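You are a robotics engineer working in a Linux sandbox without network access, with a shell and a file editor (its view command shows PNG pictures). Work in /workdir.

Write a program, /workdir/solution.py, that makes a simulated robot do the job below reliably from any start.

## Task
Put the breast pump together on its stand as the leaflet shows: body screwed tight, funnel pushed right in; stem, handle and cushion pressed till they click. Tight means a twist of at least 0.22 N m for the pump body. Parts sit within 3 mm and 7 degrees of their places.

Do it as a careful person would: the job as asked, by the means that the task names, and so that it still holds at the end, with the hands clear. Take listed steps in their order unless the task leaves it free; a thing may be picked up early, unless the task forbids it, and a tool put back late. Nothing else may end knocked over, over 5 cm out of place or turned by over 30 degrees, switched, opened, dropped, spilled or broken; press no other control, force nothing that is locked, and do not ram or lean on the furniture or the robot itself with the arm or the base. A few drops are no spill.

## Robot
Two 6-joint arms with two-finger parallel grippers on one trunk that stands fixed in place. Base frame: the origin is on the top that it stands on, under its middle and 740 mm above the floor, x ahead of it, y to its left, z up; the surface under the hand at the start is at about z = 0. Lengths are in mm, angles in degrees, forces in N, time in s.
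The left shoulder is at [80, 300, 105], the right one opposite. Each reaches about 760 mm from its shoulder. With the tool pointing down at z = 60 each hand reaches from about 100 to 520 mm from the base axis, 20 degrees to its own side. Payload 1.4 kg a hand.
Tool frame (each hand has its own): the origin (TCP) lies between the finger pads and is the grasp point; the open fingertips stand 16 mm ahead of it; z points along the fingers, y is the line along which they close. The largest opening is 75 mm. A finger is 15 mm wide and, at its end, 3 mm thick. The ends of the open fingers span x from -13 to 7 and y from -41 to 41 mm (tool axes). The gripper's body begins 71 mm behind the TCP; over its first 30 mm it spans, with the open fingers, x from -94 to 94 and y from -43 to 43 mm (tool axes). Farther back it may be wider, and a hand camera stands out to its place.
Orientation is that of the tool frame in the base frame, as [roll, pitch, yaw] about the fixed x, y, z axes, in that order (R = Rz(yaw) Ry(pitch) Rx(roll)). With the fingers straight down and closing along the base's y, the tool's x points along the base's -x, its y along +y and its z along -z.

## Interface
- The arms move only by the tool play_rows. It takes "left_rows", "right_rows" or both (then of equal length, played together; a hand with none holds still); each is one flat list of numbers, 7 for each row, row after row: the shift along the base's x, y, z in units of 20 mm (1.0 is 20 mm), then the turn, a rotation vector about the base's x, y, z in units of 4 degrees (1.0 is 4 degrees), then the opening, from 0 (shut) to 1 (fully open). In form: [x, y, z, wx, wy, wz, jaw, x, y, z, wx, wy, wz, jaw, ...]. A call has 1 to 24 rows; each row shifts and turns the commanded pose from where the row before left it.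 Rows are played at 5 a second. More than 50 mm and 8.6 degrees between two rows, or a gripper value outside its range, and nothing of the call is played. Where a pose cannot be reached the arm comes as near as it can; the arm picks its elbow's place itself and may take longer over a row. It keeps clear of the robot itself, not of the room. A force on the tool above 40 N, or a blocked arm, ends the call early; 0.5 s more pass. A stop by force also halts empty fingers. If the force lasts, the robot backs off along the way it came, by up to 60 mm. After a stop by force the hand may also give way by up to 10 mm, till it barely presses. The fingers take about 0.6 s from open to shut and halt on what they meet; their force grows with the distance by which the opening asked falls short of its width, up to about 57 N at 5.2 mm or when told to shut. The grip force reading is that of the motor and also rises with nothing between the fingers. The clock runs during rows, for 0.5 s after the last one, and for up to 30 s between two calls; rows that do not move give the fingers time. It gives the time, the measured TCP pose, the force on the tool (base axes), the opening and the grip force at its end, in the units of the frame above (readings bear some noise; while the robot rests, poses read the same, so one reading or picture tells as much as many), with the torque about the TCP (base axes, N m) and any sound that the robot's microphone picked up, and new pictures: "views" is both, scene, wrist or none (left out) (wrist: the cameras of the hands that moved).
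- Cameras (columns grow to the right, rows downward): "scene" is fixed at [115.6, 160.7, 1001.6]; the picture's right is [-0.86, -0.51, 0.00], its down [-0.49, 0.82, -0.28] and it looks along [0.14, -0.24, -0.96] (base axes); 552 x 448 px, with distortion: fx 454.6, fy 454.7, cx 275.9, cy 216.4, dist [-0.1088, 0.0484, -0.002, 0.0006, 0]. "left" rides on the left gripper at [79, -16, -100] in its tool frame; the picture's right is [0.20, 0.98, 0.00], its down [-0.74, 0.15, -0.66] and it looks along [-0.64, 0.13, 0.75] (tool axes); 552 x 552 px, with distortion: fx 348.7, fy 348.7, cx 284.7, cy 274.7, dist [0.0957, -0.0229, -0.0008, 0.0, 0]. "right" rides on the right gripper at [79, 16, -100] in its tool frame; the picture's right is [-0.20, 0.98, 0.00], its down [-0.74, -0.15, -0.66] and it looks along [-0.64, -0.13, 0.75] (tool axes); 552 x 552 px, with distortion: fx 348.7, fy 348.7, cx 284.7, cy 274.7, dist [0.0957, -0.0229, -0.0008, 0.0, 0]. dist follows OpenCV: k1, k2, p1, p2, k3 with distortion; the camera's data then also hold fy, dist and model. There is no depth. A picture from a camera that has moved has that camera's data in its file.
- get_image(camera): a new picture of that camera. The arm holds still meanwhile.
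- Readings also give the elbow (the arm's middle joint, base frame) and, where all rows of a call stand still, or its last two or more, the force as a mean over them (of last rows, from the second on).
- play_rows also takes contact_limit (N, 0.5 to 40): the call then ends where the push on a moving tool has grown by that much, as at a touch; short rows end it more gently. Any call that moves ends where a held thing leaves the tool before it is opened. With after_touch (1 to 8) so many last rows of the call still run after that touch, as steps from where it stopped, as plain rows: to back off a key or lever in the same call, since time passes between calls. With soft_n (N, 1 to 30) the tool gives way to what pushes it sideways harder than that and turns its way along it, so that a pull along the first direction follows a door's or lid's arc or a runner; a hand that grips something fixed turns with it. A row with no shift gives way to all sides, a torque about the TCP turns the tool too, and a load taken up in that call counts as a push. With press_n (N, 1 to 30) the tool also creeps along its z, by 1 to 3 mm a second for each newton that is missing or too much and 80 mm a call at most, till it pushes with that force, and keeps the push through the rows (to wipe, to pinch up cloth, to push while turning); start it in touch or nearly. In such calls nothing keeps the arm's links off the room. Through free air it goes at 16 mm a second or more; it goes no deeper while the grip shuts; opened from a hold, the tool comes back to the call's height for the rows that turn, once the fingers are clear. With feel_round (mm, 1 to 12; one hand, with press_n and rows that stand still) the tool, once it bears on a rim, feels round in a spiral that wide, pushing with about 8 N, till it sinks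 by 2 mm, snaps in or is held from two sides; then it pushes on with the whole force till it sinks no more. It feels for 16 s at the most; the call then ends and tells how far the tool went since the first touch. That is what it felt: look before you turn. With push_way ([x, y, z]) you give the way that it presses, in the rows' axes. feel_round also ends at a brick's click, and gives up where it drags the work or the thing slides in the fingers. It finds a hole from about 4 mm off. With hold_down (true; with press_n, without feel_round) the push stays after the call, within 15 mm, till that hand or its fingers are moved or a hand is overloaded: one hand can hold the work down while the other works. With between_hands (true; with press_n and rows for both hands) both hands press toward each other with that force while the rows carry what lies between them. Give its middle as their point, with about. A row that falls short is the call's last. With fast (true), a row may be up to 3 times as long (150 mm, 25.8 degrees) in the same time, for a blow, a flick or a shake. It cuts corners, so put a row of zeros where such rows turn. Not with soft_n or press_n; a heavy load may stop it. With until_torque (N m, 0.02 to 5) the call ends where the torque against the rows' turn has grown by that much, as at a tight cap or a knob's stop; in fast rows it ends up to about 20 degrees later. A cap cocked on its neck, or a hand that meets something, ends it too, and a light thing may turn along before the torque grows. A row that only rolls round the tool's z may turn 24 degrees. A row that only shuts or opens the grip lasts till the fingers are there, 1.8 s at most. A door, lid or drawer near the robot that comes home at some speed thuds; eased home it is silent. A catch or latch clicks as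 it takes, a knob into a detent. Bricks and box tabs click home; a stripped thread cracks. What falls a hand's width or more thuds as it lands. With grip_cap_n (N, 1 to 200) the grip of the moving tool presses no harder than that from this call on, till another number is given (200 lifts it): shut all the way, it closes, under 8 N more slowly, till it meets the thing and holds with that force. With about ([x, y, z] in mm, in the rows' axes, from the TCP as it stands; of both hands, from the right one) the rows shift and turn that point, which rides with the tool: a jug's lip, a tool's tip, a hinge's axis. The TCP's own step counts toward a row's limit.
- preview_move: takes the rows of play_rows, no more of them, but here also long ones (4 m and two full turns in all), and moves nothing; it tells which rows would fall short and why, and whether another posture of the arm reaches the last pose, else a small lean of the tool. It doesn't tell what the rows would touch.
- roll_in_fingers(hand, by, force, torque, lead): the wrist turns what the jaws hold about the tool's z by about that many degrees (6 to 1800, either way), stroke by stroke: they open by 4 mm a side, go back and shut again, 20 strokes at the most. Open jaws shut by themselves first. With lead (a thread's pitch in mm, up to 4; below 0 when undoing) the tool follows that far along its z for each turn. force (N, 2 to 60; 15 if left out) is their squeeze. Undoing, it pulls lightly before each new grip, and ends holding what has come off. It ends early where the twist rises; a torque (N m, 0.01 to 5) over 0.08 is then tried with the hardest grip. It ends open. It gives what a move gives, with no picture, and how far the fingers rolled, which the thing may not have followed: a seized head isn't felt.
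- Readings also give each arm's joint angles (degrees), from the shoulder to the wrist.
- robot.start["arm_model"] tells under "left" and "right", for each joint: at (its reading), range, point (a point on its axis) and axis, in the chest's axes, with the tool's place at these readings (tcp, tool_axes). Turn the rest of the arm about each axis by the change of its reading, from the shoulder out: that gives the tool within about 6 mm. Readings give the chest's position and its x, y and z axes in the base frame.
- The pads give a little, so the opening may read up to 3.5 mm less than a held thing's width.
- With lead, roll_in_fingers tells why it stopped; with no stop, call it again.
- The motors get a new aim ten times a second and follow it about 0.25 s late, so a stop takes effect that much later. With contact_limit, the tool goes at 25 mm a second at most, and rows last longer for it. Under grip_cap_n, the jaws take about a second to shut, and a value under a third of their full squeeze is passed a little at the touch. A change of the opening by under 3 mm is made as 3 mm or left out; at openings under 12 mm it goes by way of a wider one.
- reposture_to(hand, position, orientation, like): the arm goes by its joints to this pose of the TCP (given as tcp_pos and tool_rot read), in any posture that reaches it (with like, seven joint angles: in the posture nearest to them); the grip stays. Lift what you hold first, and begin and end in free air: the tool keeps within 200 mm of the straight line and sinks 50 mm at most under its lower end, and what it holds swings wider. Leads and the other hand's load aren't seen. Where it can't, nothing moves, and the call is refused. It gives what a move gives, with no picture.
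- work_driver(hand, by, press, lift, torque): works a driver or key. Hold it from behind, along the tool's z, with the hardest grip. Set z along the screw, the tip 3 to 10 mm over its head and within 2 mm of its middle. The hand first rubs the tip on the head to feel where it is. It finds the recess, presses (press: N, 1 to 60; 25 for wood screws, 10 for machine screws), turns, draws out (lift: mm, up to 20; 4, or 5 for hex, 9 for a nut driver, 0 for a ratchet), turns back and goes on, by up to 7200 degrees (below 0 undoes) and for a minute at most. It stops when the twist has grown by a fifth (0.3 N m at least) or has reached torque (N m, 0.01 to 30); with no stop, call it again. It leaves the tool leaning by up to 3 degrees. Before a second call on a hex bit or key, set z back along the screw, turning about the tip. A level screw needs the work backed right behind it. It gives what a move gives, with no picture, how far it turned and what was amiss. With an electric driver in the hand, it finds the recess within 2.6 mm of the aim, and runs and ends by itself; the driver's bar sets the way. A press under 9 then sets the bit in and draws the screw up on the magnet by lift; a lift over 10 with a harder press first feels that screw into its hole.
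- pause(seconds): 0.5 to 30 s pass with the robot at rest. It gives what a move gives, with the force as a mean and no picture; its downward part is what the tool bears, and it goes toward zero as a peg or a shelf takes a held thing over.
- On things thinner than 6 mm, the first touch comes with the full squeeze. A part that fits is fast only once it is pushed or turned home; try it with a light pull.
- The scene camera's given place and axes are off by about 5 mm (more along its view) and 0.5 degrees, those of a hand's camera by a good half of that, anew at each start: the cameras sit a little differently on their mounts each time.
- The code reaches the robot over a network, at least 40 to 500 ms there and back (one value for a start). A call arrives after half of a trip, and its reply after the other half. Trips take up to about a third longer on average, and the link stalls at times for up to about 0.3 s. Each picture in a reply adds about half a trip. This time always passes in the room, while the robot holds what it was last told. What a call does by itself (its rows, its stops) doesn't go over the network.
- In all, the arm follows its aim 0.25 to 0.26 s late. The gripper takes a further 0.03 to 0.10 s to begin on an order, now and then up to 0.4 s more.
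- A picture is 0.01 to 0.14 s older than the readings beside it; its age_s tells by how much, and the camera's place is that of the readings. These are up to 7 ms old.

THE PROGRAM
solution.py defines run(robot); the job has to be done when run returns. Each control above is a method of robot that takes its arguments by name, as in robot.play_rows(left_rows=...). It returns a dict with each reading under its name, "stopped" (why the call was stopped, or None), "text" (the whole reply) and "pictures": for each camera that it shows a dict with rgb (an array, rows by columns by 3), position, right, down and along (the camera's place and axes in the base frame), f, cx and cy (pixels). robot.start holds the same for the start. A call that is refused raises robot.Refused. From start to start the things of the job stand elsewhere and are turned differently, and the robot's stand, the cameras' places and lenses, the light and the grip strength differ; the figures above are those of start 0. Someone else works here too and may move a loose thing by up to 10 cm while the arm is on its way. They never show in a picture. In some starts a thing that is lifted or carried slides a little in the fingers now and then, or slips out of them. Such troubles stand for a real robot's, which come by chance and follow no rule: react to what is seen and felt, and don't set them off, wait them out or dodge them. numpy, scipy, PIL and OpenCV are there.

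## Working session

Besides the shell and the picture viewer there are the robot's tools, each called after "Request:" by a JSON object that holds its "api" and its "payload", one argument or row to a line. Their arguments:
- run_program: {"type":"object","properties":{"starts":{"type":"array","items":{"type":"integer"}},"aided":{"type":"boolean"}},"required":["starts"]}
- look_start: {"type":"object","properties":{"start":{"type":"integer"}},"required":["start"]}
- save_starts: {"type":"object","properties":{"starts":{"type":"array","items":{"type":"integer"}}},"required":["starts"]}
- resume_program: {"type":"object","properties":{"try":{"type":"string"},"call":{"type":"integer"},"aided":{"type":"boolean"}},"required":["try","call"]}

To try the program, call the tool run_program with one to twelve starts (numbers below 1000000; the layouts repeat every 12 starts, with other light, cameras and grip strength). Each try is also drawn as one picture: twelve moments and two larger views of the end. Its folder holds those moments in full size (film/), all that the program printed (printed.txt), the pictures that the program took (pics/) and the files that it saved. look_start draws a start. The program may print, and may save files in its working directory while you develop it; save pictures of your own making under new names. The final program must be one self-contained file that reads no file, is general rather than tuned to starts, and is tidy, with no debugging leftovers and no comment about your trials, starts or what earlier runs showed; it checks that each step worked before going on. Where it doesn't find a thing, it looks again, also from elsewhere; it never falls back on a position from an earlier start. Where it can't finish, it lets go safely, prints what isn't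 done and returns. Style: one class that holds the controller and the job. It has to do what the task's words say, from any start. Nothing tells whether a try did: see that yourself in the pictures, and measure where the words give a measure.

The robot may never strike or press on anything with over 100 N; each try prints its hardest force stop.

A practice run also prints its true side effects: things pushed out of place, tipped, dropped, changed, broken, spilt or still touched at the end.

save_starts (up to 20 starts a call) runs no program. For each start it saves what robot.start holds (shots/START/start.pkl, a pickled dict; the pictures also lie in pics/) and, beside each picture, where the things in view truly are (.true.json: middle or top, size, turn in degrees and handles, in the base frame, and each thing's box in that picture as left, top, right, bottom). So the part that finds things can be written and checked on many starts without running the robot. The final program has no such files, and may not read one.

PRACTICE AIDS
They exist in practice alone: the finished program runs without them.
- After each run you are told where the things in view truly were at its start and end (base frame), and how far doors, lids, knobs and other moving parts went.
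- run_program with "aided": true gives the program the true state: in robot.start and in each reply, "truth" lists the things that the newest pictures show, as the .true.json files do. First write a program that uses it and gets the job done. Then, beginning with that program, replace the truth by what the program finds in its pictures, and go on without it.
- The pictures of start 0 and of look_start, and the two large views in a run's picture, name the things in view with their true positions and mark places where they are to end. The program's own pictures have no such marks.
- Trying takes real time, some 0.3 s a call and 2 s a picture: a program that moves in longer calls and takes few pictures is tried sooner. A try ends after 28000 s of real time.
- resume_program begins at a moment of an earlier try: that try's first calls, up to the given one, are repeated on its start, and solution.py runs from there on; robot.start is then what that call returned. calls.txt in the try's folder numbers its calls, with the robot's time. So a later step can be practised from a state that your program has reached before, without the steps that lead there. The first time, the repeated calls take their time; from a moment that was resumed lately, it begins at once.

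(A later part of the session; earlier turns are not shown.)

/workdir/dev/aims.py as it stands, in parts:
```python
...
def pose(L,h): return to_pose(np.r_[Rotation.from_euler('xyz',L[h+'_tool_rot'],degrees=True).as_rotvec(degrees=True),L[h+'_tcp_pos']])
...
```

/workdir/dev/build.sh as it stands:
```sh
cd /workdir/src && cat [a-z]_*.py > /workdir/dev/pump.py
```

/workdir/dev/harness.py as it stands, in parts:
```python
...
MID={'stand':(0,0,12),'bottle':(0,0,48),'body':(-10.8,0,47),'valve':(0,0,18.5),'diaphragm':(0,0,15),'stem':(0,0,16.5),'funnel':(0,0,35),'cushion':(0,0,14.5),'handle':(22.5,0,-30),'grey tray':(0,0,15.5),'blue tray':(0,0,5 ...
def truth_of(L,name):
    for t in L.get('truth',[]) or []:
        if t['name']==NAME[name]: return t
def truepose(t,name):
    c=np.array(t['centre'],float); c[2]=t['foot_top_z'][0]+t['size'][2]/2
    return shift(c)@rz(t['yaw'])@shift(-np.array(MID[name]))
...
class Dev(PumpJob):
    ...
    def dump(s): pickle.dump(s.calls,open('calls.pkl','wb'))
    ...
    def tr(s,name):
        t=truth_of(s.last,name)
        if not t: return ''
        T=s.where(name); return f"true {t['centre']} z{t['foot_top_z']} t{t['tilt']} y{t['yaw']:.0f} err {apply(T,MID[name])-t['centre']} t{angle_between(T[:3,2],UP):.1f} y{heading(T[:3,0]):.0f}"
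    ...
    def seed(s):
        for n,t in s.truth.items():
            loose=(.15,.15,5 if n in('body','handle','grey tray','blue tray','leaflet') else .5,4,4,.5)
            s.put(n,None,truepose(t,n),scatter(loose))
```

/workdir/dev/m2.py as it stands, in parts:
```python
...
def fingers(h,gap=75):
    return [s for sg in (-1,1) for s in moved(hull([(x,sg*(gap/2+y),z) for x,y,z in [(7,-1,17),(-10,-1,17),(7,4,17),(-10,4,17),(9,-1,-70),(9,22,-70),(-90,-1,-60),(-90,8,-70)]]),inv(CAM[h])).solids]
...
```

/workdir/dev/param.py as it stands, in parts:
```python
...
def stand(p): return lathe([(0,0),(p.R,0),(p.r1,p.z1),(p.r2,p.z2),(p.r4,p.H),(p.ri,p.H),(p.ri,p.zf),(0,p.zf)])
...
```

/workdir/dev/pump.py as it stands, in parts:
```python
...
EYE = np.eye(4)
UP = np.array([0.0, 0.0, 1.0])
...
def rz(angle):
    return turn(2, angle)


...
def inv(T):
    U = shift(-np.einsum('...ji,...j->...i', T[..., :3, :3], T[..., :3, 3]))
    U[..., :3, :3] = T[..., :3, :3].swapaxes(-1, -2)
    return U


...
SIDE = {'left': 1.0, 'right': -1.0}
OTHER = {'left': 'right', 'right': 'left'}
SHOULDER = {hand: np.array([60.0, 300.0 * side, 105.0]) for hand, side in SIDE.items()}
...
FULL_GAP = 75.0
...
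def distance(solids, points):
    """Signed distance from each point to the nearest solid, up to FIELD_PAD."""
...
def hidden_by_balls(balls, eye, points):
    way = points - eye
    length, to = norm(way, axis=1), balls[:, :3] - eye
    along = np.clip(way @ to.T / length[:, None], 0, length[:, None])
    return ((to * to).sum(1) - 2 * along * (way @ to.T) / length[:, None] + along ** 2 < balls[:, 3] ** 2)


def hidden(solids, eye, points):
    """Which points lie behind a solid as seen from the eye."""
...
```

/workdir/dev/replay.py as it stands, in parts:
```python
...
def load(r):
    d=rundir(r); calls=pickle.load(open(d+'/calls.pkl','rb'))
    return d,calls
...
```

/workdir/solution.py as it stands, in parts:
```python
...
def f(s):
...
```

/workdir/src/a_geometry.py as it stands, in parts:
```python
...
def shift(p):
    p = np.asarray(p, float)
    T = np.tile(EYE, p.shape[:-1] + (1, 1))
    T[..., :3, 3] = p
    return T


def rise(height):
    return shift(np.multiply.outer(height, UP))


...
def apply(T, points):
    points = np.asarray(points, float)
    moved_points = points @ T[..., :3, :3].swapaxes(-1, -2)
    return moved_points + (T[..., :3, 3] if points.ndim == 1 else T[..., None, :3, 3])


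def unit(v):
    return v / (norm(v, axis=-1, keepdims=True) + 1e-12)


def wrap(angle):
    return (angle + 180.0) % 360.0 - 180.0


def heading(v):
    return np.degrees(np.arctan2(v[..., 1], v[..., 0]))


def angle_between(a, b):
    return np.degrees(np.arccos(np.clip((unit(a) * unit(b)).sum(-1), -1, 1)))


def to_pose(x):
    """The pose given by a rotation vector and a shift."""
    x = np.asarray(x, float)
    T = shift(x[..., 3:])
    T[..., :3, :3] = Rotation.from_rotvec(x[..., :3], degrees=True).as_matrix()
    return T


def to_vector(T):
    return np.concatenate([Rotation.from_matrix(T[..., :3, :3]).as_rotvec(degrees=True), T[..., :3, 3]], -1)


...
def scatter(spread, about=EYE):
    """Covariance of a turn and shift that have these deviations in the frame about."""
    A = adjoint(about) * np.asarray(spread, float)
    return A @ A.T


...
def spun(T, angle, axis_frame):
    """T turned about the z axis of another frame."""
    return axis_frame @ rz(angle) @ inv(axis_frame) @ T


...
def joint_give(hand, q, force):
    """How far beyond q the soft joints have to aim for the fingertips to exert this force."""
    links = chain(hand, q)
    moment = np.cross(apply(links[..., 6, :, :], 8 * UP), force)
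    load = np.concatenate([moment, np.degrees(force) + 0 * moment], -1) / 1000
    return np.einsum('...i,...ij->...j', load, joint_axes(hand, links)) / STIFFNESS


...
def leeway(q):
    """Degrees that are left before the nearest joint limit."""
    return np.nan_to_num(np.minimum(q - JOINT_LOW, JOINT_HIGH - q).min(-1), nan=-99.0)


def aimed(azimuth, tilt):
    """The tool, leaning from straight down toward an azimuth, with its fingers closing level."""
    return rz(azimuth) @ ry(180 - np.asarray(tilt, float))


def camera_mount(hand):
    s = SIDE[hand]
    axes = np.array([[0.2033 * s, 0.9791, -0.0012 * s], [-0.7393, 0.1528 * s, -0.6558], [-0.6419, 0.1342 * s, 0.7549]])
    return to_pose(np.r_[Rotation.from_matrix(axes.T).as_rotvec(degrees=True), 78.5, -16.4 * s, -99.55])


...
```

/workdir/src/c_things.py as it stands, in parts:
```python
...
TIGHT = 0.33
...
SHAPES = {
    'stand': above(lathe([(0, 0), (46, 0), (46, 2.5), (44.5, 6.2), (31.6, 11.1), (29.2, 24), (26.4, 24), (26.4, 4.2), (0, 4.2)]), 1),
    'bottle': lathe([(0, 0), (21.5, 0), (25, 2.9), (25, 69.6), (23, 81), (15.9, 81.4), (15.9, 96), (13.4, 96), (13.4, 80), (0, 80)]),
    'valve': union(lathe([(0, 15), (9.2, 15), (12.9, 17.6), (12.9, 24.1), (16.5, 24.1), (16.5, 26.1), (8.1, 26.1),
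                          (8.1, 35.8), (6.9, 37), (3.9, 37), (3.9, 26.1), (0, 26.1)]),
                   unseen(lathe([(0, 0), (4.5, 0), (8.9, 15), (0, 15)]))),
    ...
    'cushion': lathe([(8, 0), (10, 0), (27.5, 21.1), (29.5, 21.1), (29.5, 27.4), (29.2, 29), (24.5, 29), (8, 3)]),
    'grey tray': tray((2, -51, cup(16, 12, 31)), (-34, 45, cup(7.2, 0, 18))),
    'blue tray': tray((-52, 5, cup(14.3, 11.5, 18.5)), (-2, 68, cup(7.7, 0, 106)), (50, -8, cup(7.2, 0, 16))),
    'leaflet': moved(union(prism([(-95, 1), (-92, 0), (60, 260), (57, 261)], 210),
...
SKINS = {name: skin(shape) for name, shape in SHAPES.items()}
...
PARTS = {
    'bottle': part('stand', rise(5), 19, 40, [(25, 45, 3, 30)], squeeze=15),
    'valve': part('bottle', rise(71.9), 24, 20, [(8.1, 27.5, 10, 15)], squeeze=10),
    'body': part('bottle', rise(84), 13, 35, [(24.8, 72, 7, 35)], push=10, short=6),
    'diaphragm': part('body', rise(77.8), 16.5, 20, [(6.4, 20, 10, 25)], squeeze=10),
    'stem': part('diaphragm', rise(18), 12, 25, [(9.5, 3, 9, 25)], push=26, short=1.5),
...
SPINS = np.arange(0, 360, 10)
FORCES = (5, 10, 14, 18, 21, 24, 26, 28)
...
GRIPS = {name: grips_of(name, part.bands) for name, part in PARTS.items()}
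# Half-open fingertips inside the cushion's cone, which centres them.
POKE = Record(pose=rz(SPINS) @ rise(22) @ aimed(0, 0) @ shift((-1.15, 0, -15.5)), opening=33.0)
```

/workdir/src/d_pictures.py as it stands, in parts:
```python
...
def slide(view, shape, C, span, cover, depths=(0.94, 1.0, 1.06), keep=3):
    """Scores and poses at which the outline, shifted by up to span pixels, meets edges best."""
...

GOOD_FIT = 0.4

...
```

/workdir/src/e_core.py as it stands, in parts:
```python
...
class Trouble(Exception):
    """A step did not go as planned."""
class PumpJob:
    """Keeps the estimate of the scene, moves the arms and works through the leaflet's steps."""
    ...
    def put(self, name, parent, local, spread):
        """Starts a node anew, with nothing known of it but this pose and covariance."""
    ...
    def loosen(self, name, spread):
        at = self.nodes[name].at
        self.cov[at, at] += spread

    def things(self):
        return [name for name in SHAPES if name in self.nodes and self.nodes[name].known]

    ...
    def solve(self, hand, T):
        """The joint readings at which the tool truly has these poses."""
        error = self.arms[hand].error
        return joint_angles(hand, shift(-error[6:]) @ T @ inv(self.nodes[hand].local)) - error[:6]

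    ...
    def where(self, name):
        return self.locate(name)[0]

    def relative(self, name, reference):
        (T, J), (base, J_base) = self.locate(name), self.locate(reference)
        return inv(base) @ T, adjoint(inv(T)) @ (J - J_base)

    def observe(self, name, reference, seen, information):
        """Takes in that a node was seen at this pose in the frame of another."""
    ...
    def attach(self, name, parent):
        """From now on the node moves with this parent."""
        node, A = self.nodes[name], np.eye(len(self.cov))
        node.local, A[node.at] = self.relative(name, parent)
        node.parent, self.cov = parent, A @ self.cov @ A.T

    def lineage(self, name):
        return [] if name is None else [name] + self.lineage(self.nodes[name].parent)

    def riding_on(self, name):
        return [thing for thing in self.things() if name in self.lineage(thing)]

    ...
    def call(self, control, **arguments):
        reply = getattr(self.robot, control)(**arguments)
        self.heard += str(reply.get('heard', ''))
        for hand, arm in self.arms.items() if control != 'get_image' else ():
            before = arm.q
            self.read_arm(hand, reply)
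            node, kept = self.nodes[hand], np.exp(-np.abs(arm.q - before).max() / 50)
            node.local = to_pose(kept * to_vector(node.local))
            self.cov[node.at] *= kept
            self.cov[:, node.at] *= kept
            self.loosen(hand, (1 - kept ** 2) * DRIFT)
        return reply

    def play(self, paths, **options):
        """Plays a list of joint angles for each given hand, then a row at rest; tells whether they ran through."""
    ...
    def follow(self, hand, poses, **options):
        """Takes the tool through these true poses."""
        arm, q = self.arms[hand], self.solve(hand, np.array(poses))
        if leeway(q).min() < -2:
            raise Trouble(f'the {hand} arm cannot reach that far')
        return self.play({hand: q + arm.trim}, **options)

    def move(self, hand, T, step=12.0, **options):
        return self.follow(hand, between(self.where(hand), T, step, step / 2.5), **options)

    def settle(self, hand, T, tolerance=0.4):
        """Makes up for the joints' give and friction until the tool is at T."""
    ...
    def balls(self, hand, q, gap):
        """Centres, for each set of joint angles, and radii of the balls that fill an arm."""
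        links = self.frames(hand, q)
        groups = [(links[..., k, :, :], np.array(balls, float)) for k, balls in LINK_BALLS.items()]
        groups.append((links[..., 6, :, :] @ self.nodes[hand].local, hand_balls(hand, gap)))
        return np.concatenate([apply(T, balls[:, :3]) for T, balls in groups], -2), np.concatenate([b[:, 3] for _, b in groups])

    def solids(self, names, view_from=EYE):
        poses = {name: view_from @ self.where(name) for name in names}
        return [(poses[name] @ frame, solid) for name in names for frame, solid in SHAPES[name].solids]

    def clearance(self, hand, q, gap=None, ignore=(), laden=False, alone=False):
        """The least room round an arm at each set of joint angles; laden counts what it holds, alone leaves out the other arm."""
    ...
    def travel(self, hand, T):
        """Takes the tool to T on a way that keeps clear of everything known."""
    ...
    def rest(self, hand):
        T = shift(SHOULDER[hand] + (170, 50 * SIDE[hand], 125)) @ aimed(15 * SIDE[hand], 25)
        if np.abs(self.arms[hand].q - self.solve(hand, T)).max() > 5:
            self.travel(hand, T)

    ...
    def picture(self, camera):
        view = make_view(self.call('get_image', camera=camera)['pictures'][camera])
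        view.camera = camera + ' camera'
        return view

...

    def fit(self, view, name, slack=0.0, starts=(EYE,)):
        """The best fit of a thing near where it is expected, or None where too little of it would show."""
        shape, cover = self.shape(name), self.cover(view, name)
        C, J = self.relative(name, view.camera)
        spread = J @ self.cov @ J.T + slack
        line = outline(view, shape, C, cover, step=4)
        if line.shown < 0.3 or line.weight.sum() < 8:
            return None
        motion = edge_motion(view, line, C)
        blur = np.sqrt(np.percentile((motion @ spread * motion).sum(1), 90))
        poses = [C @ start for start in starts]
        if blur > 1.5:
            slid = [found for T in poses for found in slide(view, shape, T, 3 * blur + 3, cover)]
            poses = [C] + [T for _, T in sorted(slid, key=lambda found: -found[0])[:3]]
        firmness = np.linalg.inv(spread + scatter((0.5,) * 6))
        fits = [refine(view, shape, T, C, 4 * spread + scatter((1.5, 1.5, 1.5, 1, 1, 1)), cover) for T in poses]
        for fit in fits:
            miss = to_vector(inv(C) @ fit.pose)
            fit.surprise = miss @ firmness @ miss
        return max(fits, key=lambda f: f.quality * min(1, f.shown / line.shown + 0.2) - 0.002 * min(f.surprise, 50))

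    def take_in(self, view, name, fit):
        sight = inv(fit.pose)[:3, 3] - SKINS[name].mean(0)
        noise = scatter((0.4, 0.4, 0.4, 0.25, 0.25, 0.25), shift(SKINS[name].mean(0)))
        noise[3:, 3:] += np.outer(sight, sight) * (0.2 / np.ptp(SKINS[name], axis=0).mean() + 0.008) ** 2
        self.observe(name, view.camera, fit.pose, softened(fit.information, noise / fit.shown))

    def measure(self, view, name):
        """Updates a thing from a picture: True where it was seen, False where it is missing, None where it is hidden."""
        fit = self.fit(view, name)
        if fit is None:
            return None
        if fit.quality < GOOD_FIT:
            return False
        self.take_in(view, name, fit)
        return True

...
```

```bash
cd /workdir; python3 - <<'E'
t=open('src/e_core.py').read()
i=t.index('    def measure(self'); 
t=t[:i]+'''    def unsettle(self, name):
        """Allows for a thing, or what it stands on, having been moved or having slid in the fingers."""
        for thing in self.lineage(name):
            parent = self.nodes[thing].parent
            if parent in SIDE:
                self.loosen(thing, scatter((3, 10, 3, 4, 1, 4), self.relative(parent, thing)[0]))
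            elif thing in self.seated:
                self.loosen(thing, scatter((3, 3, 0, 0.5, 0.5, 0.5) if thing == 'bottle' else (1, 1, 4, 0.5, 0.5, 1)))
            elif thing in SHAPES:
                T = self.where(thing)
                self.loosen(thing, scatter((1, 1, 8, 12, 12, 0.5), inv(T) @ shift(T[:3, 3])))

    def measure(self, view, name):
        """Updates a thing from a picture: True where it was seen, False where it is missing, None where it is hidden."""
        fit = self.fit(view, name)
        if fit is None:
            return None
        if fit.quality < SURE_FIT or fit.surprise > 25:
            before = self.cov.copy()
            self.unsettle(name)
            wider = self.fit(view, name)
            if wider is not None and wider.quality > max(SURE_FIT, fit.quality + (0.1 if fit.surprise < 25 else -0.03)):
                fit = wider
            else:
                self.cov = before
        if fit.quality < GOOD_FIT:
            return False
        self.take_in(view, name, fit)
        return True

    def look(self, camera, *names):
        view = self.picture(camera)
        return [self.measure(view, name) for name in names]

'''
t=t.replace('''    def fit(self, view, name, slack=0.0, starts=(EYE,)):''','''    def fit(self, view, name):''').replace("spread = J @ self.cov @ J.T + slack","spread = J @ self.cov @ J.T")
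t=t.replace('''        poses = [C @ start for start in starts]
        if blur > 1.5:
            slid = [found for T in poses for found in slide(view, shape, T, 3 * blur + 3, cover)]
            poses = [C] + [T for _, T in sorted(slid, key=lambda found: -found[0])[:3]]
''','''        poses = [C] + [T for _, T in (slide(view, shape, C, 3 * blur + 3, cover) if blur > 1.5 else ())]
''')
open('src/e_core.py','w').write(t)
t=open('src/d_pictures.py').read().replace('GOOD_FIT = 0.4','GOOD_FIT, SURE_FIT = 0.4, 0.48'); open('src/d_pictures.py','w').write(t)
E
cat > src/g_job.py <<'E'
    # ------------------------------------------------------------ gripping

    def viewpoint(self, hand, point, reach, apart_from=None):
        """A free tool pose from which the hand's camera sees a point from about this far, below the fingers."""
        bearing = heading(point - SHOULDER[hand])
        swing, tilt, far = (g.ravel() for g in np.meshgrid(np.arange(-75, 76, 15), np.arange(0, 71, 10), (1, 1.2, 1.5)))
        sight = unit(np.array([0, -0.36, 1]))
        T = shift(point) @ aimed(bearing + swing, tilt) @ shift(-apply(camera_mount(hand), np.outer(far * reach, sight)))
        q = self.solve(hand, T)
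        cost = np.abs(swing) / 90 + np.abs(tilt - 25) / 40 + 3 * far
        eyes = apply(T, camera_mount(hand)[:3, 3])
        if apart_from is not None:
            cost += np.abs(angle_between(eyes - point, apart_from - point) - 90) / 25
        centres, radii = self.balls(OTHER[hand], self.arms[OTHER[hand]].q, self.arms[OTHER[hand]].gap)
        cost += 2 * hidden_by_balls(np.c_[centres, radii + 5][radii > 5], point, eyes).any(1)
        cost += 2 * hidden(self.solids([n for n in self.things() if distance(self.solids([n]), point[None])[0] > 25]), point, eyes)
        fine = np.flatnonzero(leeway(q) > 4)
        fine = fine[self.clearance(hand, q[fine], FULL_GAP, laden=True) > 20] if len(fine) else fine
        return T[fine[cost[fine].argmin()]] if len(fine) else None

    def middle(self, name):
        return apply(self.where(name), SKINS[name].mean(0))

    def nearest_hand(self, point):
        return min(SIDE, key=lambda hand: norm(SHOULDER[hand] - point))

    def inspect(self, hand, *names, reach=200, apart_from=None):
        """Takes a hand's camera to where it sees the last of these things, and measures them all."""
        T = self.viewpoint(hand, self.middle(names[-1]), reach, apart_from)
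        if T is None:
            return [None] * len(names)
        self.arms[hand].opening = FULL_GAP
        self.travel(hand, T)
        return self.look(hand, *names)

    def rate_grips(self, hand, name, part_poses, grips, way_out, wanted=True, force=0 * UP, alone=True):
        """Cost of holding a part at these poses with these grips, pushing with a force, and of the way out; inf if impossible."""
        tools = part_poses @ grips.pose
        shape, tools = tools.shape[:-2], tools.reshape(-1, 4, 4)
        opening = np.broadcast_to(grips.opening, shape).ravel()
        q = self.solve(hand, shift(np.multiply.outer((0, 0.5, 1), way_out[None])) @ tools)
        left = np.minimum(leeway(q).min(0), leeway(q[0] + joint_give(hand, q[0], force)))
        cost = np.where((left > 3) & np.broadcast_to(wanted, shape).ravel(), 3 / np.maximum(left, 1), np.inf)
        for gap in np.unique(opening):
            k = np.flatnonzero(np.isfinite(cost) & (opening == gap))
            if len(k):
                room = self.clearance(hand, q[:, k].reshape(-1, 6), gap, self.riding_on(name), alone=alone).reshape(3, -1).min(0)
                cost[k] += np.where(room > 0.5, 1.5 / np.maximum(room, 0.5), np.inf)
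        return (cost + np.nan_to_num(np.abs(q[0, :, 4] - 90) / 90 + np.abs(q[0, :, 5]) / 200)).reshape(shape)

    def cheapest(self, hand, grips, cost):
        k = np.unravel_index(cost.argmin(), cost.shape)
        return Record(cost=cost[k], hand=hand, pose=grips.pose[k], width=grips.width[k[0], 0], opening=grips.opening[k[0], 0])

    def seat(self, name):
        return self.where(PARTS[name].on) @ PARTS[name].seat

    def rate_taking(self, hand, name):
        grips = GRIPS[name]
        return grips.cost + self.rate_grips(hand, name, self.where(name), grips, UP * (PARTS[name].lift + 15), np.isfinite(grips.cost))

    def rate_giving(self, hand, name, grips, spins=0, wanted=True):
        part, seat = PARTS[name], self.seat(name)
        return self.rate_grips(hand, name, seat @ rz(spins), grips, seat[:3, 2] * (part.depth + 15), wanted, -part.push * seat[:3, 2])

    def choose_grip(self, name, taking=None):
        """The hand and grip that suit both taking a part up and putting it in its place."""
        options = []
        for hand in SIDE:
            take = taking[hand] if taking else self.rate_taking(hand, name)
            wanted = np.isfinite(take) if PARTS[name].keyed else np.isfinite(take).any(1)[:, None]
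            give = self.rate_giving(hand, name, GRIPS[name], wanted=wanted)
            options.append(self.cheapest(hand, GRIPS[name], take + (give if PARTS[name].keyed else give.min(1, keepdims=True))))
        return min(options, key=lambda option: option.cost)

    def grasp(self, name, grip, height):
        """Comes down on a thing from this height, watching it, and closes the fingers on it."""
        hand, arm = grip.hand, self.arms[grip.hand]
        if not np.isfinite(grip.cost):
            raise Trouble(f'there is no way to grip the {name}')
        arm.opening = grip.opening
        self.travel(hand, rise(height) @ self.where(name) @ grip.pose)
        seen = self.look(hand, name)
        if seen == [False]:
            raise Trouble(f'the {name} is not where it was')
        self.settle(hand, rise(height) @ self.where(name) @ grip.pose, 1.5)
        self.move(hand, rise(3) @ self.where(name) @ grip.pose)
        if not any(seen + self.look(hand, name)) and name not in self.seated:
            raise Trouble(f'the {name} does not show between the fingers')
        self.settle(hand, self.where(name) @ grip.pose, 0.6)
        self.set_opening(hand, 0, grip_cap_n=PARTS[name].squeeze)
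        if not (0.5 * grip.width if PARTS[name].squeeze < 200 else grip.width - 4.5) < arm.gap < grip.width + 3:
            raise Trouble(f'the fingers missed the {name}')

    def pick(self, name):
        """Takes a part up; gives the hand that holds it."""
        part, grip = PARTS[name], self.choose_grip(name)
        hand = grip.hand if np.isfinite(grip.cost) else self.nearest_hand(self.middle(name))
        self.rest(OTHER[hand])
        if self.inspect(hand, name) == [False]:
            raise Trouble(f'the {name} is not where it was')
        grip = self.choose_grip(name)
        hand, arm = grip.hand, self.arms[grip.hand]
        self.rest(OTHER[hand])
        self.grasp(name, grip, part.lift + 15)
        self.attach(name, hand)
        arm.held, arm.width = name, grip.width
        self.loosen(name, scatter((2, 3, 2, 0.7, 1.5, 0.7), grip.pose))
        self.centre_in_fingers(hand, name)
        self.move(hand, rise(part.lift + 15) @ self.where(hand), 8)
        self.check_held(hand)
        self.look(hand, name)
        return hand

    def check_held(self, hand):
        arm = self.arms[hand]
        if arm.gap < 0.35 * arm.width:
            raise Trouble(f'the {arm.held} has slipped out of the fingers')

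    def centre_in_fingers(self, hand, name):
        """Takes in that the closed fingers hold a round part with its axis midway between them."""
        G = self.relative(name, hand)[0]
        pad = inv(G) @ shift((0, 0, 8))
        axis = unit(G[:3, 2] * (1, 0, 1))
        straight = G @ to_pose(np.r_[G[:3, :3].T @ np.cross(G[:3, 2], axis) * np.degrees(1), 0, 0, 0])
        straight = shift((0, -apply(straight, UP * pad[2, 3])[1], 0)) @ straight
        frame = rise(pad[2, 3]) @ rz(heading(pad[:3, 1]) - 90)
        self.observe(name, hand, straight, np.linalg.inv(scatter((1.5, 1e3, 1e3, 1e3, 0.4, 1e3), frame)))

    def let_go(self, hand, onto, way_out):
        """Opens the hand and draws it back; the part is then taken to rest on the given thing."""
        arm = self.arms[hand]
        name, arm.held = arm.held, None
        self.attach(name, onto)
        self.loosen(name, scatter((1, 1, 1, 0.7, 0.7, 1)))
        self.set_opening(hand, min(FULL_GAP, arm.width + 18))
        self.move(hand, shift(way_out) @ self.where(hand), 8)

    # ------------------------------------------------------------ putting in

    def tool_for(self, hand, name, aim, height):
        """The tool's pose when the held part is this far short of its place, which aim turns and shifts."""
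        return self.seat(name) @ aim @ rise(height) @ inv(self.relative(name, hand)[0])

    def offset(self, name):
        """How far a part is from its place: across, along its axis, and in tilt."""
        T = inv(self.seat(name)) @ self.where(name)
        middle = apply(T, UP * SKINS[name][:, 2].mean()) - UP * SKINS[name][:, 2].mean()
        return norm(middle[:2]), middle[2], angle_between(T[:3, 2], UP)

    def watch(self, cameras, name):
        """Measures a held part and what it goes on with these cameras."""
        names = self.lineage(PARTS[name].on)[1::-1] + [name]
        seen = np.array([self.look(camera, *names) for camera in cameras])
        return (seen == True).any(0)[-2:]

    def insert(self, hand, name):
        """Brings the held part before its place, lines it up by both hands' cameras and slides it in; gives the aim."""
        part, helper = PARTS[name], OTHER[hand]
        spins = np.arange(0, 1 if part.keyed else 360, 5)
        held = Record(pose=inv(self.relative(name, hand)[0]), opening=min(FULL_GAP, self.arms[hand].width + 18))
        cost = self.rate_giving(hand, name, held, spins)
        if not np.isfinite(cost.min()):
            raise Trouble(f'the {name} cannot be brought to its place in this grip')
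        aim, cameras = rz(spins[cost.argmin()]), [hand]
        self.travel(hand, self.tool_for(hand, name, aim, part.depth + 15))
        self.check_held(hand)
        self.watch(cameras, name)
        T = self.viewpoint(helper, apply(self.seat(name), UP * (part.depth + 5)), 210, self.where(hand + ' camera')[:3, 3])
        if T is not None:
            self.arms[helper].opening = FULL_GAP
            self.travel(helper, T)
            self.watch([helper], name)
            cameras.append(helper)
        for nudge in NUDGES:
            self.move(hand, self.tool_for(hand, name, aim, part.depth + 6))
            self.settle(hand, self.tool_for(hand, name, aim, part.depth + 4))
            if not self.watch(cameras, name).all():
                raise Trouble(f'the {name} or the {part.on} is not where it should be')
            self.settle(hand, self.tool_for(hand, name, aim @ nudge, part.depth + 2))
            if self.slide_in(hand, name, aim @ nudge, cameras):
                return aim
        raise Trouble(f'the {name} does not go in')

    def slide_in(self, hand, name, aim, cameras):
        """Tells whether the part went in; it backs out again where it did not."""
        part, start = PARTS[name], self.where(hand)
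        height = part.depth + 2
        for goal in [part.depth - 8] * (part.depth > 15) + [part.short]:
            done = self.follow(hand, self.tool_for(hand, name, aim, np.linspace(height, goal, int((height - goal) / 2) + 2)[1:]))
            self.check_held(hand)
            if height > part.depth:
                self.jostle()
                self.watch(cameras, name)
            height = goal
            self.rec_in(hand, name, goal)
            if not done or self.offset(name)[1] > goal + 3:
                self.move(hand, start, 4)
                self.jostle()
                return False
        return True

    def jostle(self):
        """Allows for the bottle having rocked in the stand, and the stand having crept."""
        self.loosen('stand', scatter((0, 0, 0, 0.7, 0.7, 0)))
        if 'bottle' in self.seated:
            self.loosen('bottle', scatter((1, 1, 0, 0.4, 0.4, 0)))

    # ------------------------------------------------------------ pressing

    def bearing(self, hand, T, way, force):
        """Joint aims at which the tool stays on the line through T along way and pushes along it."""
        q = self.solve(hand, shift((self.where(hand) - T)[:3, 3] @ way * way) @ T)
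        return q + joint_give(hand, q, force * way)

    def press(self, hand, T, way, forces, holder=None):
        """Pushes harder and harder till something clicks, while the holder pushes back; gives the last force."""
        held_at = self.where(holder) if holder else None
        for force in forces:
            paths = {hand: [self.bearing(hand, T, way, force)] * 2}
            if holder:
                q = self.solve(holder, shift(0.3 * force * brace(way)) @ held_at)
                paths[holder] = [q + joint_give(holder, q, force * brace(way))] * 2
            done = not self.play(paths)
            self.rec(hand, T, force, holder, held_at)
            if done or self.heard or norm(self.arms[hand].force) > 27:
                break
        return force

    def ease_off(self, poses):
        """Takes the load off these hands, which end at the given poses."""
        for _ in range(2):
            if self.play({hand: np.linspace(self.arms[hand].aim, self.solve(hand, T), 5)[1:] for hand, T in poses.items()}):
                break
        for hand in poses:
            self.arms[hand].trim = np.zeros(6)

    def choose_hold(self, hand, way):
        """The best grip on the handle's cap for holding the pump against a push this way."""
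        grips, T, force = GRIPS['handle'], self.where('handle'), 26 * brace(way)
        askew = angle_between((T @ grips.pose)[..., :3, 2], force)
        cost = self.rate_grips(hand, 'handle', T, grips, 30 * UP, np.isfinite(grips.cost) & (askew < 80), force, alone=False)
        return self.cheapest(hand, grips, cost + (askew / 30) ** 2)

    def press_home(self, hand, way):
        """Presses with one hand, and where that is sideways holds the pump with the other; tells whether it clicked."""
        holder = OTHER[hand] if way[2] > -0.9 else None
        if holder:
            self.grasp('handle', self.choose_hold(holder, way), 30)
        poses = {h: self.where(h) for h in (hand, holder) if h}
        self.press(hand, poses[hand], way, FORCES, holder)
        self.ease_off(poses)
        self.jostle()
        return bool(self.heard)

    def draw_back(self, hand, way, opening=FULL_GAP):
        self.set_opening(hand, opening, grip_cap_n=200)
        self.move(hand, shift(way) @ self.where(hand))

    def poke(self, name):
        """Presses the cushion home with the fingertips inside it; tells whether it clicked."""
        seat = self.seat(name)
        axis, options = seat[:3, 2], []
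        for hand in SIDE:
            cost = self.rate_grips(hand, name, seat, POKE, 25 * axis, force=-26 * axis)
            options.append(self.cheapest(hand, POKE, cost + norm(self.where(hand)[:3, 3] - seat[:3, 3]) / 100))
        grip = min(options, key=lambda option: option.cost)
        if not np.isfinite(grip.cost):
            raise Trouble(f'the {name} cannot be pressed')
        hand = grip.hand
        self.set_opening(hand, grip.opening, grip_cap_n=200)
        self.travel(hand, self.seat(name) @ rise(25) @ grip.pose)
        self.look(hand, PARTS[name].on, name)
        self.move(hand, self.seat(name) @ rise(5) @ grip.pose, 6)
        self.settle(hand, self.seat(name) @ rise(3) @ grip.pose, 0.8)
        clicked = self.press_home(hand, -axis)
        self.draw_back(hand, 25 * axis, grip.opening - 8)
        self.draw_back(OTHER[hand], 30 * UP)
        return clicked

    # ------------------------------------------------------------ screwing

    def best_stroke(self, wanted, force):
        """The grip on the body from which a hand can turn it best by the wanted angle, and how far."""
        grips, way, options = GRIPS['body'], int(np.sign(wanted)), []
        for hand in SIDE:
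            cost = self.rate_grips(hand, 'body', self.where('body'), grips, UP * 20, force=-force * UP)
            reach = np.cumprod([np.roll(np.isfinite(cost), -way * k, 1) for k in range(20)], 0).sum(0) * 10 - 10
            reach = np.minimum(reach, abs(wanted))
            halfway = np.take_along_axis(cost, (np.arange(len(SPINS)) + way * (reach // 20).astype(int)) % len(SPINS), 1)
            cost = cost + grips.cost + halfway - reach / 7 + norm(self.where(hand)[:3, 3] - self.middle('body')) / 300
            options.append(self.cheapest(hand, grips, cost))
            options[-1].angle = way * reach.flat[cost.argmin()]
        return min(options, key=lambda option: option.cost)

    def tighten(self, hand, T):
        """Presses the bottle firmly into the stand, so that it cannot turn along, and twists on; tells whether the body is tight."""
        arm, axis = self.arms[hand], self.where('body')
        force = self.press(hand, T, -UP, (14, 20, 24))
        before = arm.torque[2]
        for angle in range(3, 16, 3):
            P = spun(T, -angle, axis)
            self.play({hand: [self.bearing(hand, P, -UP, force)]})
            self.rec(hand, P, force)
            if arm.torque[2] - before > TIGHT:
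                break
        tight = arm.torque[2] - before > TIGHT
        self.ease_off({hand: P})
        return tight

    def stroke(self, wanted, force=0, test=False):
        """Turns the body once, bearing down on it, and may test it; gives the angle and whether it proved tight."""
        grip = self.best_stroke(wanted, 24 if test else force)
        hand, node, tight = grip.hand, self.nodes['body'], False
        self.rest(OTHER[hand])
        self.grasp('body', grip, 20)
        T, angle = self.where(hand), grip.angle + 12 * test
        poses = spun(T, np.linspace(0, angle, int(abs(angle) // 5) + 2), self.where('body'))
        self.heard = ''
        if force:
            self.press(hand, T, -UP, [force])
        self.play({hand: [self.bearing(hand, rise(-0.2 * force) @ P, -UP, force) for P in poses]})
        self.rec(hand, poses[-1], force)
        if test:
            tight = self.tighten(hand, poses[-1])
        elif force:
            self.ease_off({hand: poses[-1]})
        turned = to_vector(self.where(hand) @ inv(T))[2]
        node.local = node.local @ rz(turned) @ rise(max(min(turned / 120, 0), min(-self.offset('body')[1], 0)))
        self.loosen('body', scatter((0.3, 0.3, 4, 0.2, 0.2, 0.7)))
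        self.jostle()
        self.jostle()
        self.draw_back(hand, 20 * UP)
        return turned, tight

    def screw(self):
        turned = 0
        for _ in range(24):
            angle, tight = self.stroke(-150, PARTS['body'].push, turned < -450 or self.offset('body')[1] < 1.5)
            turned += angle
            if tight:
                return self.straighten()
        raise Trouble('the body does not get tight')

    def straighten(self):
        """Looks at the pump, and stands it upright where the bottle leans in the stand."""
        for _ in range(3):
            hand = self.nearest_hand(self.middle('body'))
            self.rest(OTHER[hand])
            self.jostle()
            if not any(self.inspect(hand, 'body', 'stand', 'bottle', reach=260)):
                raise Trouble('the pump is not where it was')
            if self.offset('bottle')[2] < 2:
                return
            name = 'handle' if 'handle' in self.seated else 'body'
            grips = GRIPS[name]
            grip = min((self.cheapest(h, grips, self.rate_taking(h, name)) for h in SIDE), key=lambda option: option.cost)
            self.rest(OTHER[grip.hand])
            self.grasp(name, grip, 30)
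            bottle = self.nodes['bottle']
            upright = PARTS['bottle'].seat @ rz(heading(bottle.local[:3, 0]))
            T = self.where('stand') @ upright @ inv(self.where('bottle')) @ self.where(grip.hand)
            self.move(grip.hand, T, 3)
            self.heard = ''
            self.press(grip.hand, T, -UP, [6])
            self.ease_off({grip.hand: T})
            bottle.local = upright
            self.draw_back(grip.hand, 30 * UP)
        raise Trouble('the bottle leans in the stand')

    def rate_turn(self, angle, taking):
        """What the steps that are left would cost with the body turned by this angle."""
        plan = copy(self)
        plan.nodes, plan.arms, cost = deepcopy(self.nodes), deepcopy(self.arms), abs(angle) / 400
        plan.nodes['body'].local = plan.nodes['body'].local @ rz(angle)
        for name in ('handle', 'funnel', 'cushion'):
            grip = plan.choose_grip(name, taking[name])
            cost += grip.cost
            if not np.isfinite(cost):
                break
            plan.nodes[name].parent, plan.nodes[name].local = PARTS[name].on, PARTS[name].seat
            if name == 'funnel':
                spin = SPINS[plan.rate_giving(grip.hand, name, grip, SPINS).argmin()]
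                plan.arms[grip.hand].q = plan.solve(grip.hand, plan.seat(name) @ rz(spin) @ grip.pose)
                cost += plan.choose_hold(OTHER[grip.hand], -plan.seat(name)[:3, 2]).cost
        return cost

    def turn_pump(self):
        """Turns the pump in its stand so that one hand can push into the port while the other holds against it."""
        taking = {name: {hand: self.rate_taking(hand, name) for hand in SIDE} for name in ('handle', 'funnel', 'cushion')}
        hand = min(SIDE, key=lambda h: taking['funnel'][h].min())
        goals = heading(self.middle('body') - SHOULDER[hand]) + np.arange(-70, 71, 10)
        costs = np.array([self.rate_turn(wrap(goal - heading(self.where('body')[:3, 0])), taking) for goal in goals])
        if not np.isfinite(costs.min()):
            raise Trouble('no turn of the pump lets the hands reach the port')
        goal = goals[np.convolve(np.pad(costs.clip(max=costs.min() + 8), 1, 'edge'), (1, 2, 1), 'valid').argmin()]
        self.note_turn(goals, costs, goal)
        for _ in range(6):
            angle = wrap(goal - heading(self.where('body')[:3, 0]))
            if abs(angle) < 5:
                return self.straighten()
            self.look(self.stroke(angle) and self.nearest_hand(self.middle('body')), 'body')
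        raise Trouble('the pump does not turn')

    # ------------------------------------------------------------ the leaflet's steps

    def mount(self, name):
        """Takes a part, puts it in its place, presses it home where it needs that, and checks it."""
        part = PARTS[name]
        hand = self.nodes[name].parent if self.nodes[name].parent in SIDE else self.pick(name)
        self.heard = ''
        self.insert(hand, name)
        axis, fast = self.seat(name)[:3, 2], True
        if part.push > 10:
            fast = self.press_home(hand, -axis) or name == 'funnel'
        self.let_go(hand, part.on, axis * (part.lift + 10))
        if name == 'funnel':
            self.draw_back(OTHER[hand], 30 * UP)
        if name == 'cushion':
            fast = self.poke(name)
        if not fast:
            raise Trouble(f'the {name} did not click')
        self.check_place(hand, name)
        self.seated.append(name)

    def check_place(self, hand, name):
        node, part = self.nodes[name], PARTS[name]
        self.loosen(name, scatter((1.5, 1.5, 0, 0.7, 0.7, 1.5)))
        if name == 'body':
            seat = part.seat @ rise(part.short)
        else:
            seat = part.seat
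        seen = self.look(hand, part.on, name)[1]
        if not seen:
            seen = self.inspect(hand, part.on, name)[1] or self.inspect(OTHER[hand], part.on, name)[1]
        across, along, tilt = self.offset(name)
        self.note_place(name, seen, across, along, tilt)
        if not seen or across > 3.5 or along > 3 + 6 * (name == 'body') or tilt > 7:
            raise Trouble(f'the {name} is not in its place')
        self.observe(name, part.on, seat @ rz(heading((inv(seat) @ node.local)[:3, 0])),
                     np.diag([1, 1, 0, 3, 3, 2]))

    def recover(self):
        """Frees the hands of all but a part that is well held, and looks the table over again."""
        for hand, arm in self.arms.items():
            if arm.held and arm.gap < 0.35 * arm.width:
                self.nodes[arm.held].parent, self.nodes[arm.held].known, arm.held = None, False, None
            if not arm.held:
                self.set_opening(hand, FULL_GAP, grip_cap_n=200)
            T = self.where(hand)
            ways = shift(30 * unit(UP - np.multiply.outer((0, 1, 3), T[:3, 2]))) @ T
            ways = ways[leeway(self.solve(hand, ways)) > 1]
            if len(ways) and self.clearance(hand, arm.q[None], laden=True)[0] < 15:
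                self.move(hand, ways[self.clearance(hand, self.solve(hand, ways), laden=True).argmax()], 6)
        self.survey()

    def attempt(self, step, *arguments):
        for tries_left in range(TRIES - 1, -1, -1):
            try:
                return step(*arguments)
            except Trouble as trouble:
                if not tries_left:
                    raise
                self.note_trouble(trouble)
                self.recover()

    def run(self):
        steps = [(f'{name} in place', self.mount, name) for name in PARTS] + [('pump upright', self.straighten)]
        steps[3:3] = [('body tight', self.screw), ('port turned to the hands', self.turn_pump)]
        try:
            for hand in SIDE:
                self.calibrate_mount(hand, self.robot.start['pictures'][hand])
            self.survey()
            while steps:
                self.attempt(*steps[0][1:])
                self.note_step(steps.pop(0)[0])
        except (Trouble, self.robot.Refused) as trouble:
            print(f'Stopped, since {trouble}. Not done:', ', '.join(step[0] for step in steps))
        for hand in SIDE:
            self.rest(hand)


def run(robot):
    PumpJob(robot).run()
E
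rm src/f_job.py
python3 - <<'E'
t=open('/workdir/src/c_things.py').read()
t=t.replace('''POKE = Record(pose=rz(SPINS) @ rise(22) @ aimed(0, 0) @ shift((-1.15, 0, -15.5)), opening=33.0)
''','''POKE = Record(pose=rz(SPINS[None]) @ rise(22) @ aimed(0, 0) @ shift((-1.15, 0, -15.5)),
              width=np.array([[33.0]]), opening=np.array([[33.0]]))
NUDGES = shift([(0, 0, 0), (0, 0, 0), (1.2, 0, 0), (-1.2, 0, 0), (0, 1.2, 0), (0, -1.2, 0)])
TRIES = 4


def brace(way):
    """The force on the cap that balances a newton pushed into the port this way."""
    return way * (-0.68, -0.68, 0.6)
''')
open('/workdir/src/c_things.py','w').write(t)
E
cat > dev/job.py <<'E'
from harness import *
class Job(Dev):
    aided_survey=True
    def rec(s,h,T,F,holder=None,H=None):
        a=s.arms[h]; s.say(f'F{F}','F',a.force,[float(x) for x in a.torque],'off',(s.where(h)-T)[:3,3],to_vector(s.where(h)@inv(T))[:3],'gap',a.gap,*(['| H',s.arms[holder].force,(s.where(holder)-H)[:3,3]] if holder else []))
    def rec_in(s,h,name,goal): s.say('in',name,goal,np.array(s.offset(name)),'F',s.arms[h].force,'gap',s.arms[h].gap)
    def note_turn(s,goals,costs,goal): s.say('TURN',goals.round(),costs,round(goal))
    def note_place(s,name,*a): s.say('PLACE',name,a[0],np.array(a[1:]),s.tr(name))
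    def note_trouble(s,t): s.say('TROUBLE',t,[(f.name,f.lineno) for f in traceback.extract_tb(t.__traceback__)][1:]); print('trouble:',t)
    def note_step(s,label): s.show(); s.done=getattr(s,'done',[])+[label]; s.ck(label)
    def show(s,*names):
        if 'truth' not in s.robot.start: return
        s.call('get_image',camera='scene')
        s.say('   TRUE',*[f"{n} {t['centre']} t{t['tilt']} y{t['yaw']:.0f} |" for n in names or ['stand']+s.seated for t in [truth_of(s.last,n)] if t])
    def grasp(s,name,grip,height):
        s.say('GRASP',name,grip.hand,f'cost {grip.cost:.1f} lean {angle_between(grip.pose[:3,2],-UP):.0f}',getattr(grip,'angle',''))
        try: super().grasp(name,grip,height)
        finally: s.say('   gap',s.arms[grip.hand].gap)
    def survey(s):
        if not s.aided_survey: return super().survey()
        first='stand' not in s.nodes
        if first: s.seed()
        for h in SIDE: s.rest(h)
        s.call('get_image',camera='scene'); new=[]
        for n,t in s.truth.items():
            if n in s.seated or n in s.nodes and s.nodes[n].parent in SIDE: continue
            if truth_of(s.last,n) and (n not in s.nodes or not s.nodes[n].known or norm(apply(s.where(n),MID[n])-t['centre'])>6):
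                if t['tilt']>30: s.say('LYING',n,t); raise KeyboardInterrupt('lying '+n)
                s.put(n,None,truepose(t,n),scatter((2,2,5,4,4,.5)))
        s.look('scene',*[n for n in s.things() if n!='leaflet'])
        for n in s.things():
            for tr in('grey tray','blue tray'):
                if n in PARTS and s.nodes[n].parent is None and (np.abs(s.relative(n,tr)[0][:2,3])<(100,110)).all(): s.attach(n,tr)
def go(robot,ck=None,f=None,cls=Job):
    s=cls(robot,ck)
    try: f(s) if f else s.run()
    except (Exception,KeyboardInterrupt) as e: s.say(traceback.format_exc()); print('EXC',repr(e))
    s.dump()
E
cat > dev/fake.py <<'E'
import sys,json,os; sys.path.insert(0,'/workdir/dev')
from job import *
class Fake:
    class Refused(Exception): pass
    def __init__(s,n):
        s.start=pickle.load(open(f'/workdir/shots/{n}/start.pkl','rb')); s.L={k:v for k,v in s.start.items()}; s.rows=0
        th={}
        for c in('left','right','scene'):
            for t in json.load(open(f'/workdir/shots/{n}/pics/000_{c}.true.json'))['things']: th[t['name']]=t
        s.start['truth']=s.L['truth']=list(th.values()); s.L.update(text='',stopped=None)
        s.T={h:shift(s.start[h+'_tcp_pos']) for h in SIDE}
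        for h in SIDE: s.T[h][:3,:3]=Rotation.from_euler('xyz',s.start[h+'_tool_rot'],degrees=True).as_matrix()
    def get_image(s,camera): return s.L
    def play_rows(s,**a):
        for h in SIDE:
            if h+'_rows' in a:
                for r in np.reshape(a[h+'_rows'],(-1,7)):
                    assert norm(r[:3])<2.5 and norm(r[3:6])<2.15
                    s.T[h][:3,3]+=20*r[:3]; s.T[h][:3,:3]=Rotation.from_rotvec(4*r[3:6],degrees=True).as_matrix()@s.T[h][:3,:3]; s.rows+=1
                s.L[h+'_finger_gap']=max(r[6]*75,s.job.width.get(h,0))
                s.L[h+'_tcp_pos']=s.T[h][:3,3].copy(); s.L[h+'_tool_rot']=Rotation.from_matrix(s.T[h][:3,:3]).as_euler('xyz',degrees=True)
        return dict(s.L)
class Kin(Job):
    width={}; total=0
    def say(s,*a):
        if a[0] in('GRASP','TURN','TROUBLE') or 'Traceback' in str(a[0]): print(*a,file=s.out)
    def ck(s,*a): pass
    def calibrate_mount(s,*a): pass
    def look(s,c,*names): s.n+=1; s.pics=getattr(s,'pics',0)+1; return [True]*len(names)
    def grasp(s,name,grip,h): s.width[grip.hand]=grip.width; super().grasp(name,grip,h)
    def set_opening(s,h,o,**k):
        if o>0: s.width[h]=0
        super().set_opening(h,o,**k)
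    def bearing(s,h,T,way,f): return s.solve(h,T)
    def press(s,h,T,way,forces,holder=None): s.heard='snap'; s.n+=len(forces); return 24
    def tighten(s,h,T): s.total+=1; return s.total>1
    def check_place(s,h,name): s.nodes[name].local=PARTS[name].seat@rise(6*(name=='body'))@rz(heading((inv(PARTS[name].seat)@s.nodes[name].local)[:3,0]))
    def survey(s):
        if 'stand' in s.nodes: raise KeyboardInterrupt
        super().survey()
if __name__=='__main__':
    os.makedirs('/tmp/fake',exist_ok=True); os.chdir('/tmp/fake')
    for n in sys.argv[1:]:
        r=Fake(n); s=r.job=Kin(r); s.out=open(f'/tmp/fake/{n}.txt','w',buffering=1); t=time.process_time()
        try: s.run()
        except (Exception,KeyboardInterrupt) as e: s.say(traceback.format_exc())
        print(n,'calls',s.n,'pics',s.pics,'rows',r.rows,'cpu',round(time.process_time()-t),getattr(s,'done',[])[-1:])
E
sh dev/build.sh; cd dev; timeout 500 python3 fake.py 0; cut -c1-220 /tmp/fake/0.txt
```

```text
0 calls 387 pics 107 rows 1763 cpu 9 ['pump upright']
GRASP bottle left cost 0.7 lean 28 
GRASP valve left cost 0.8 lean 28 
GRASP body left cost 0.7 lean 42 
GRASP body right cost -15.5 lean 42 -120
GRASP body right cost -15.6 lean 42 -120
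GRASP body left cost -13.7 lean 70 -130
GRASP body left cost -14.9 lean 56 -120
GRASP body right cost -14.6 lean 42 -120
GRASP body left cost -14.4 lean 63 -130
TURN [-33. -23. -13.  -3.   7.  17.  27.  37.  47.  57.  67.  77.  87.  97. 107.] [ inf  inf  inf  inf  inf  inf  inf  5.9  5.9  6.1  6.3  6.7  7.8 12.9  inf] 47
GRASP body left cost -14.5 lean 56 130.0
GRASP body left cost -1.4 lean 42 16.614901191703296
GRASP diaphragm right cost 0.8 lean 28 
GRASP stem right cost 1.2 lean 28 
GRASP handle right cost 1.7 lean 28 
GRASP funnel right cost 0.7 lean 7 
GRASP handle left cost 1.9 lean 56 
GRASP cushion right cost 0.8 lean 0 
GRASP handle left cost 1.9 lean 56 
```

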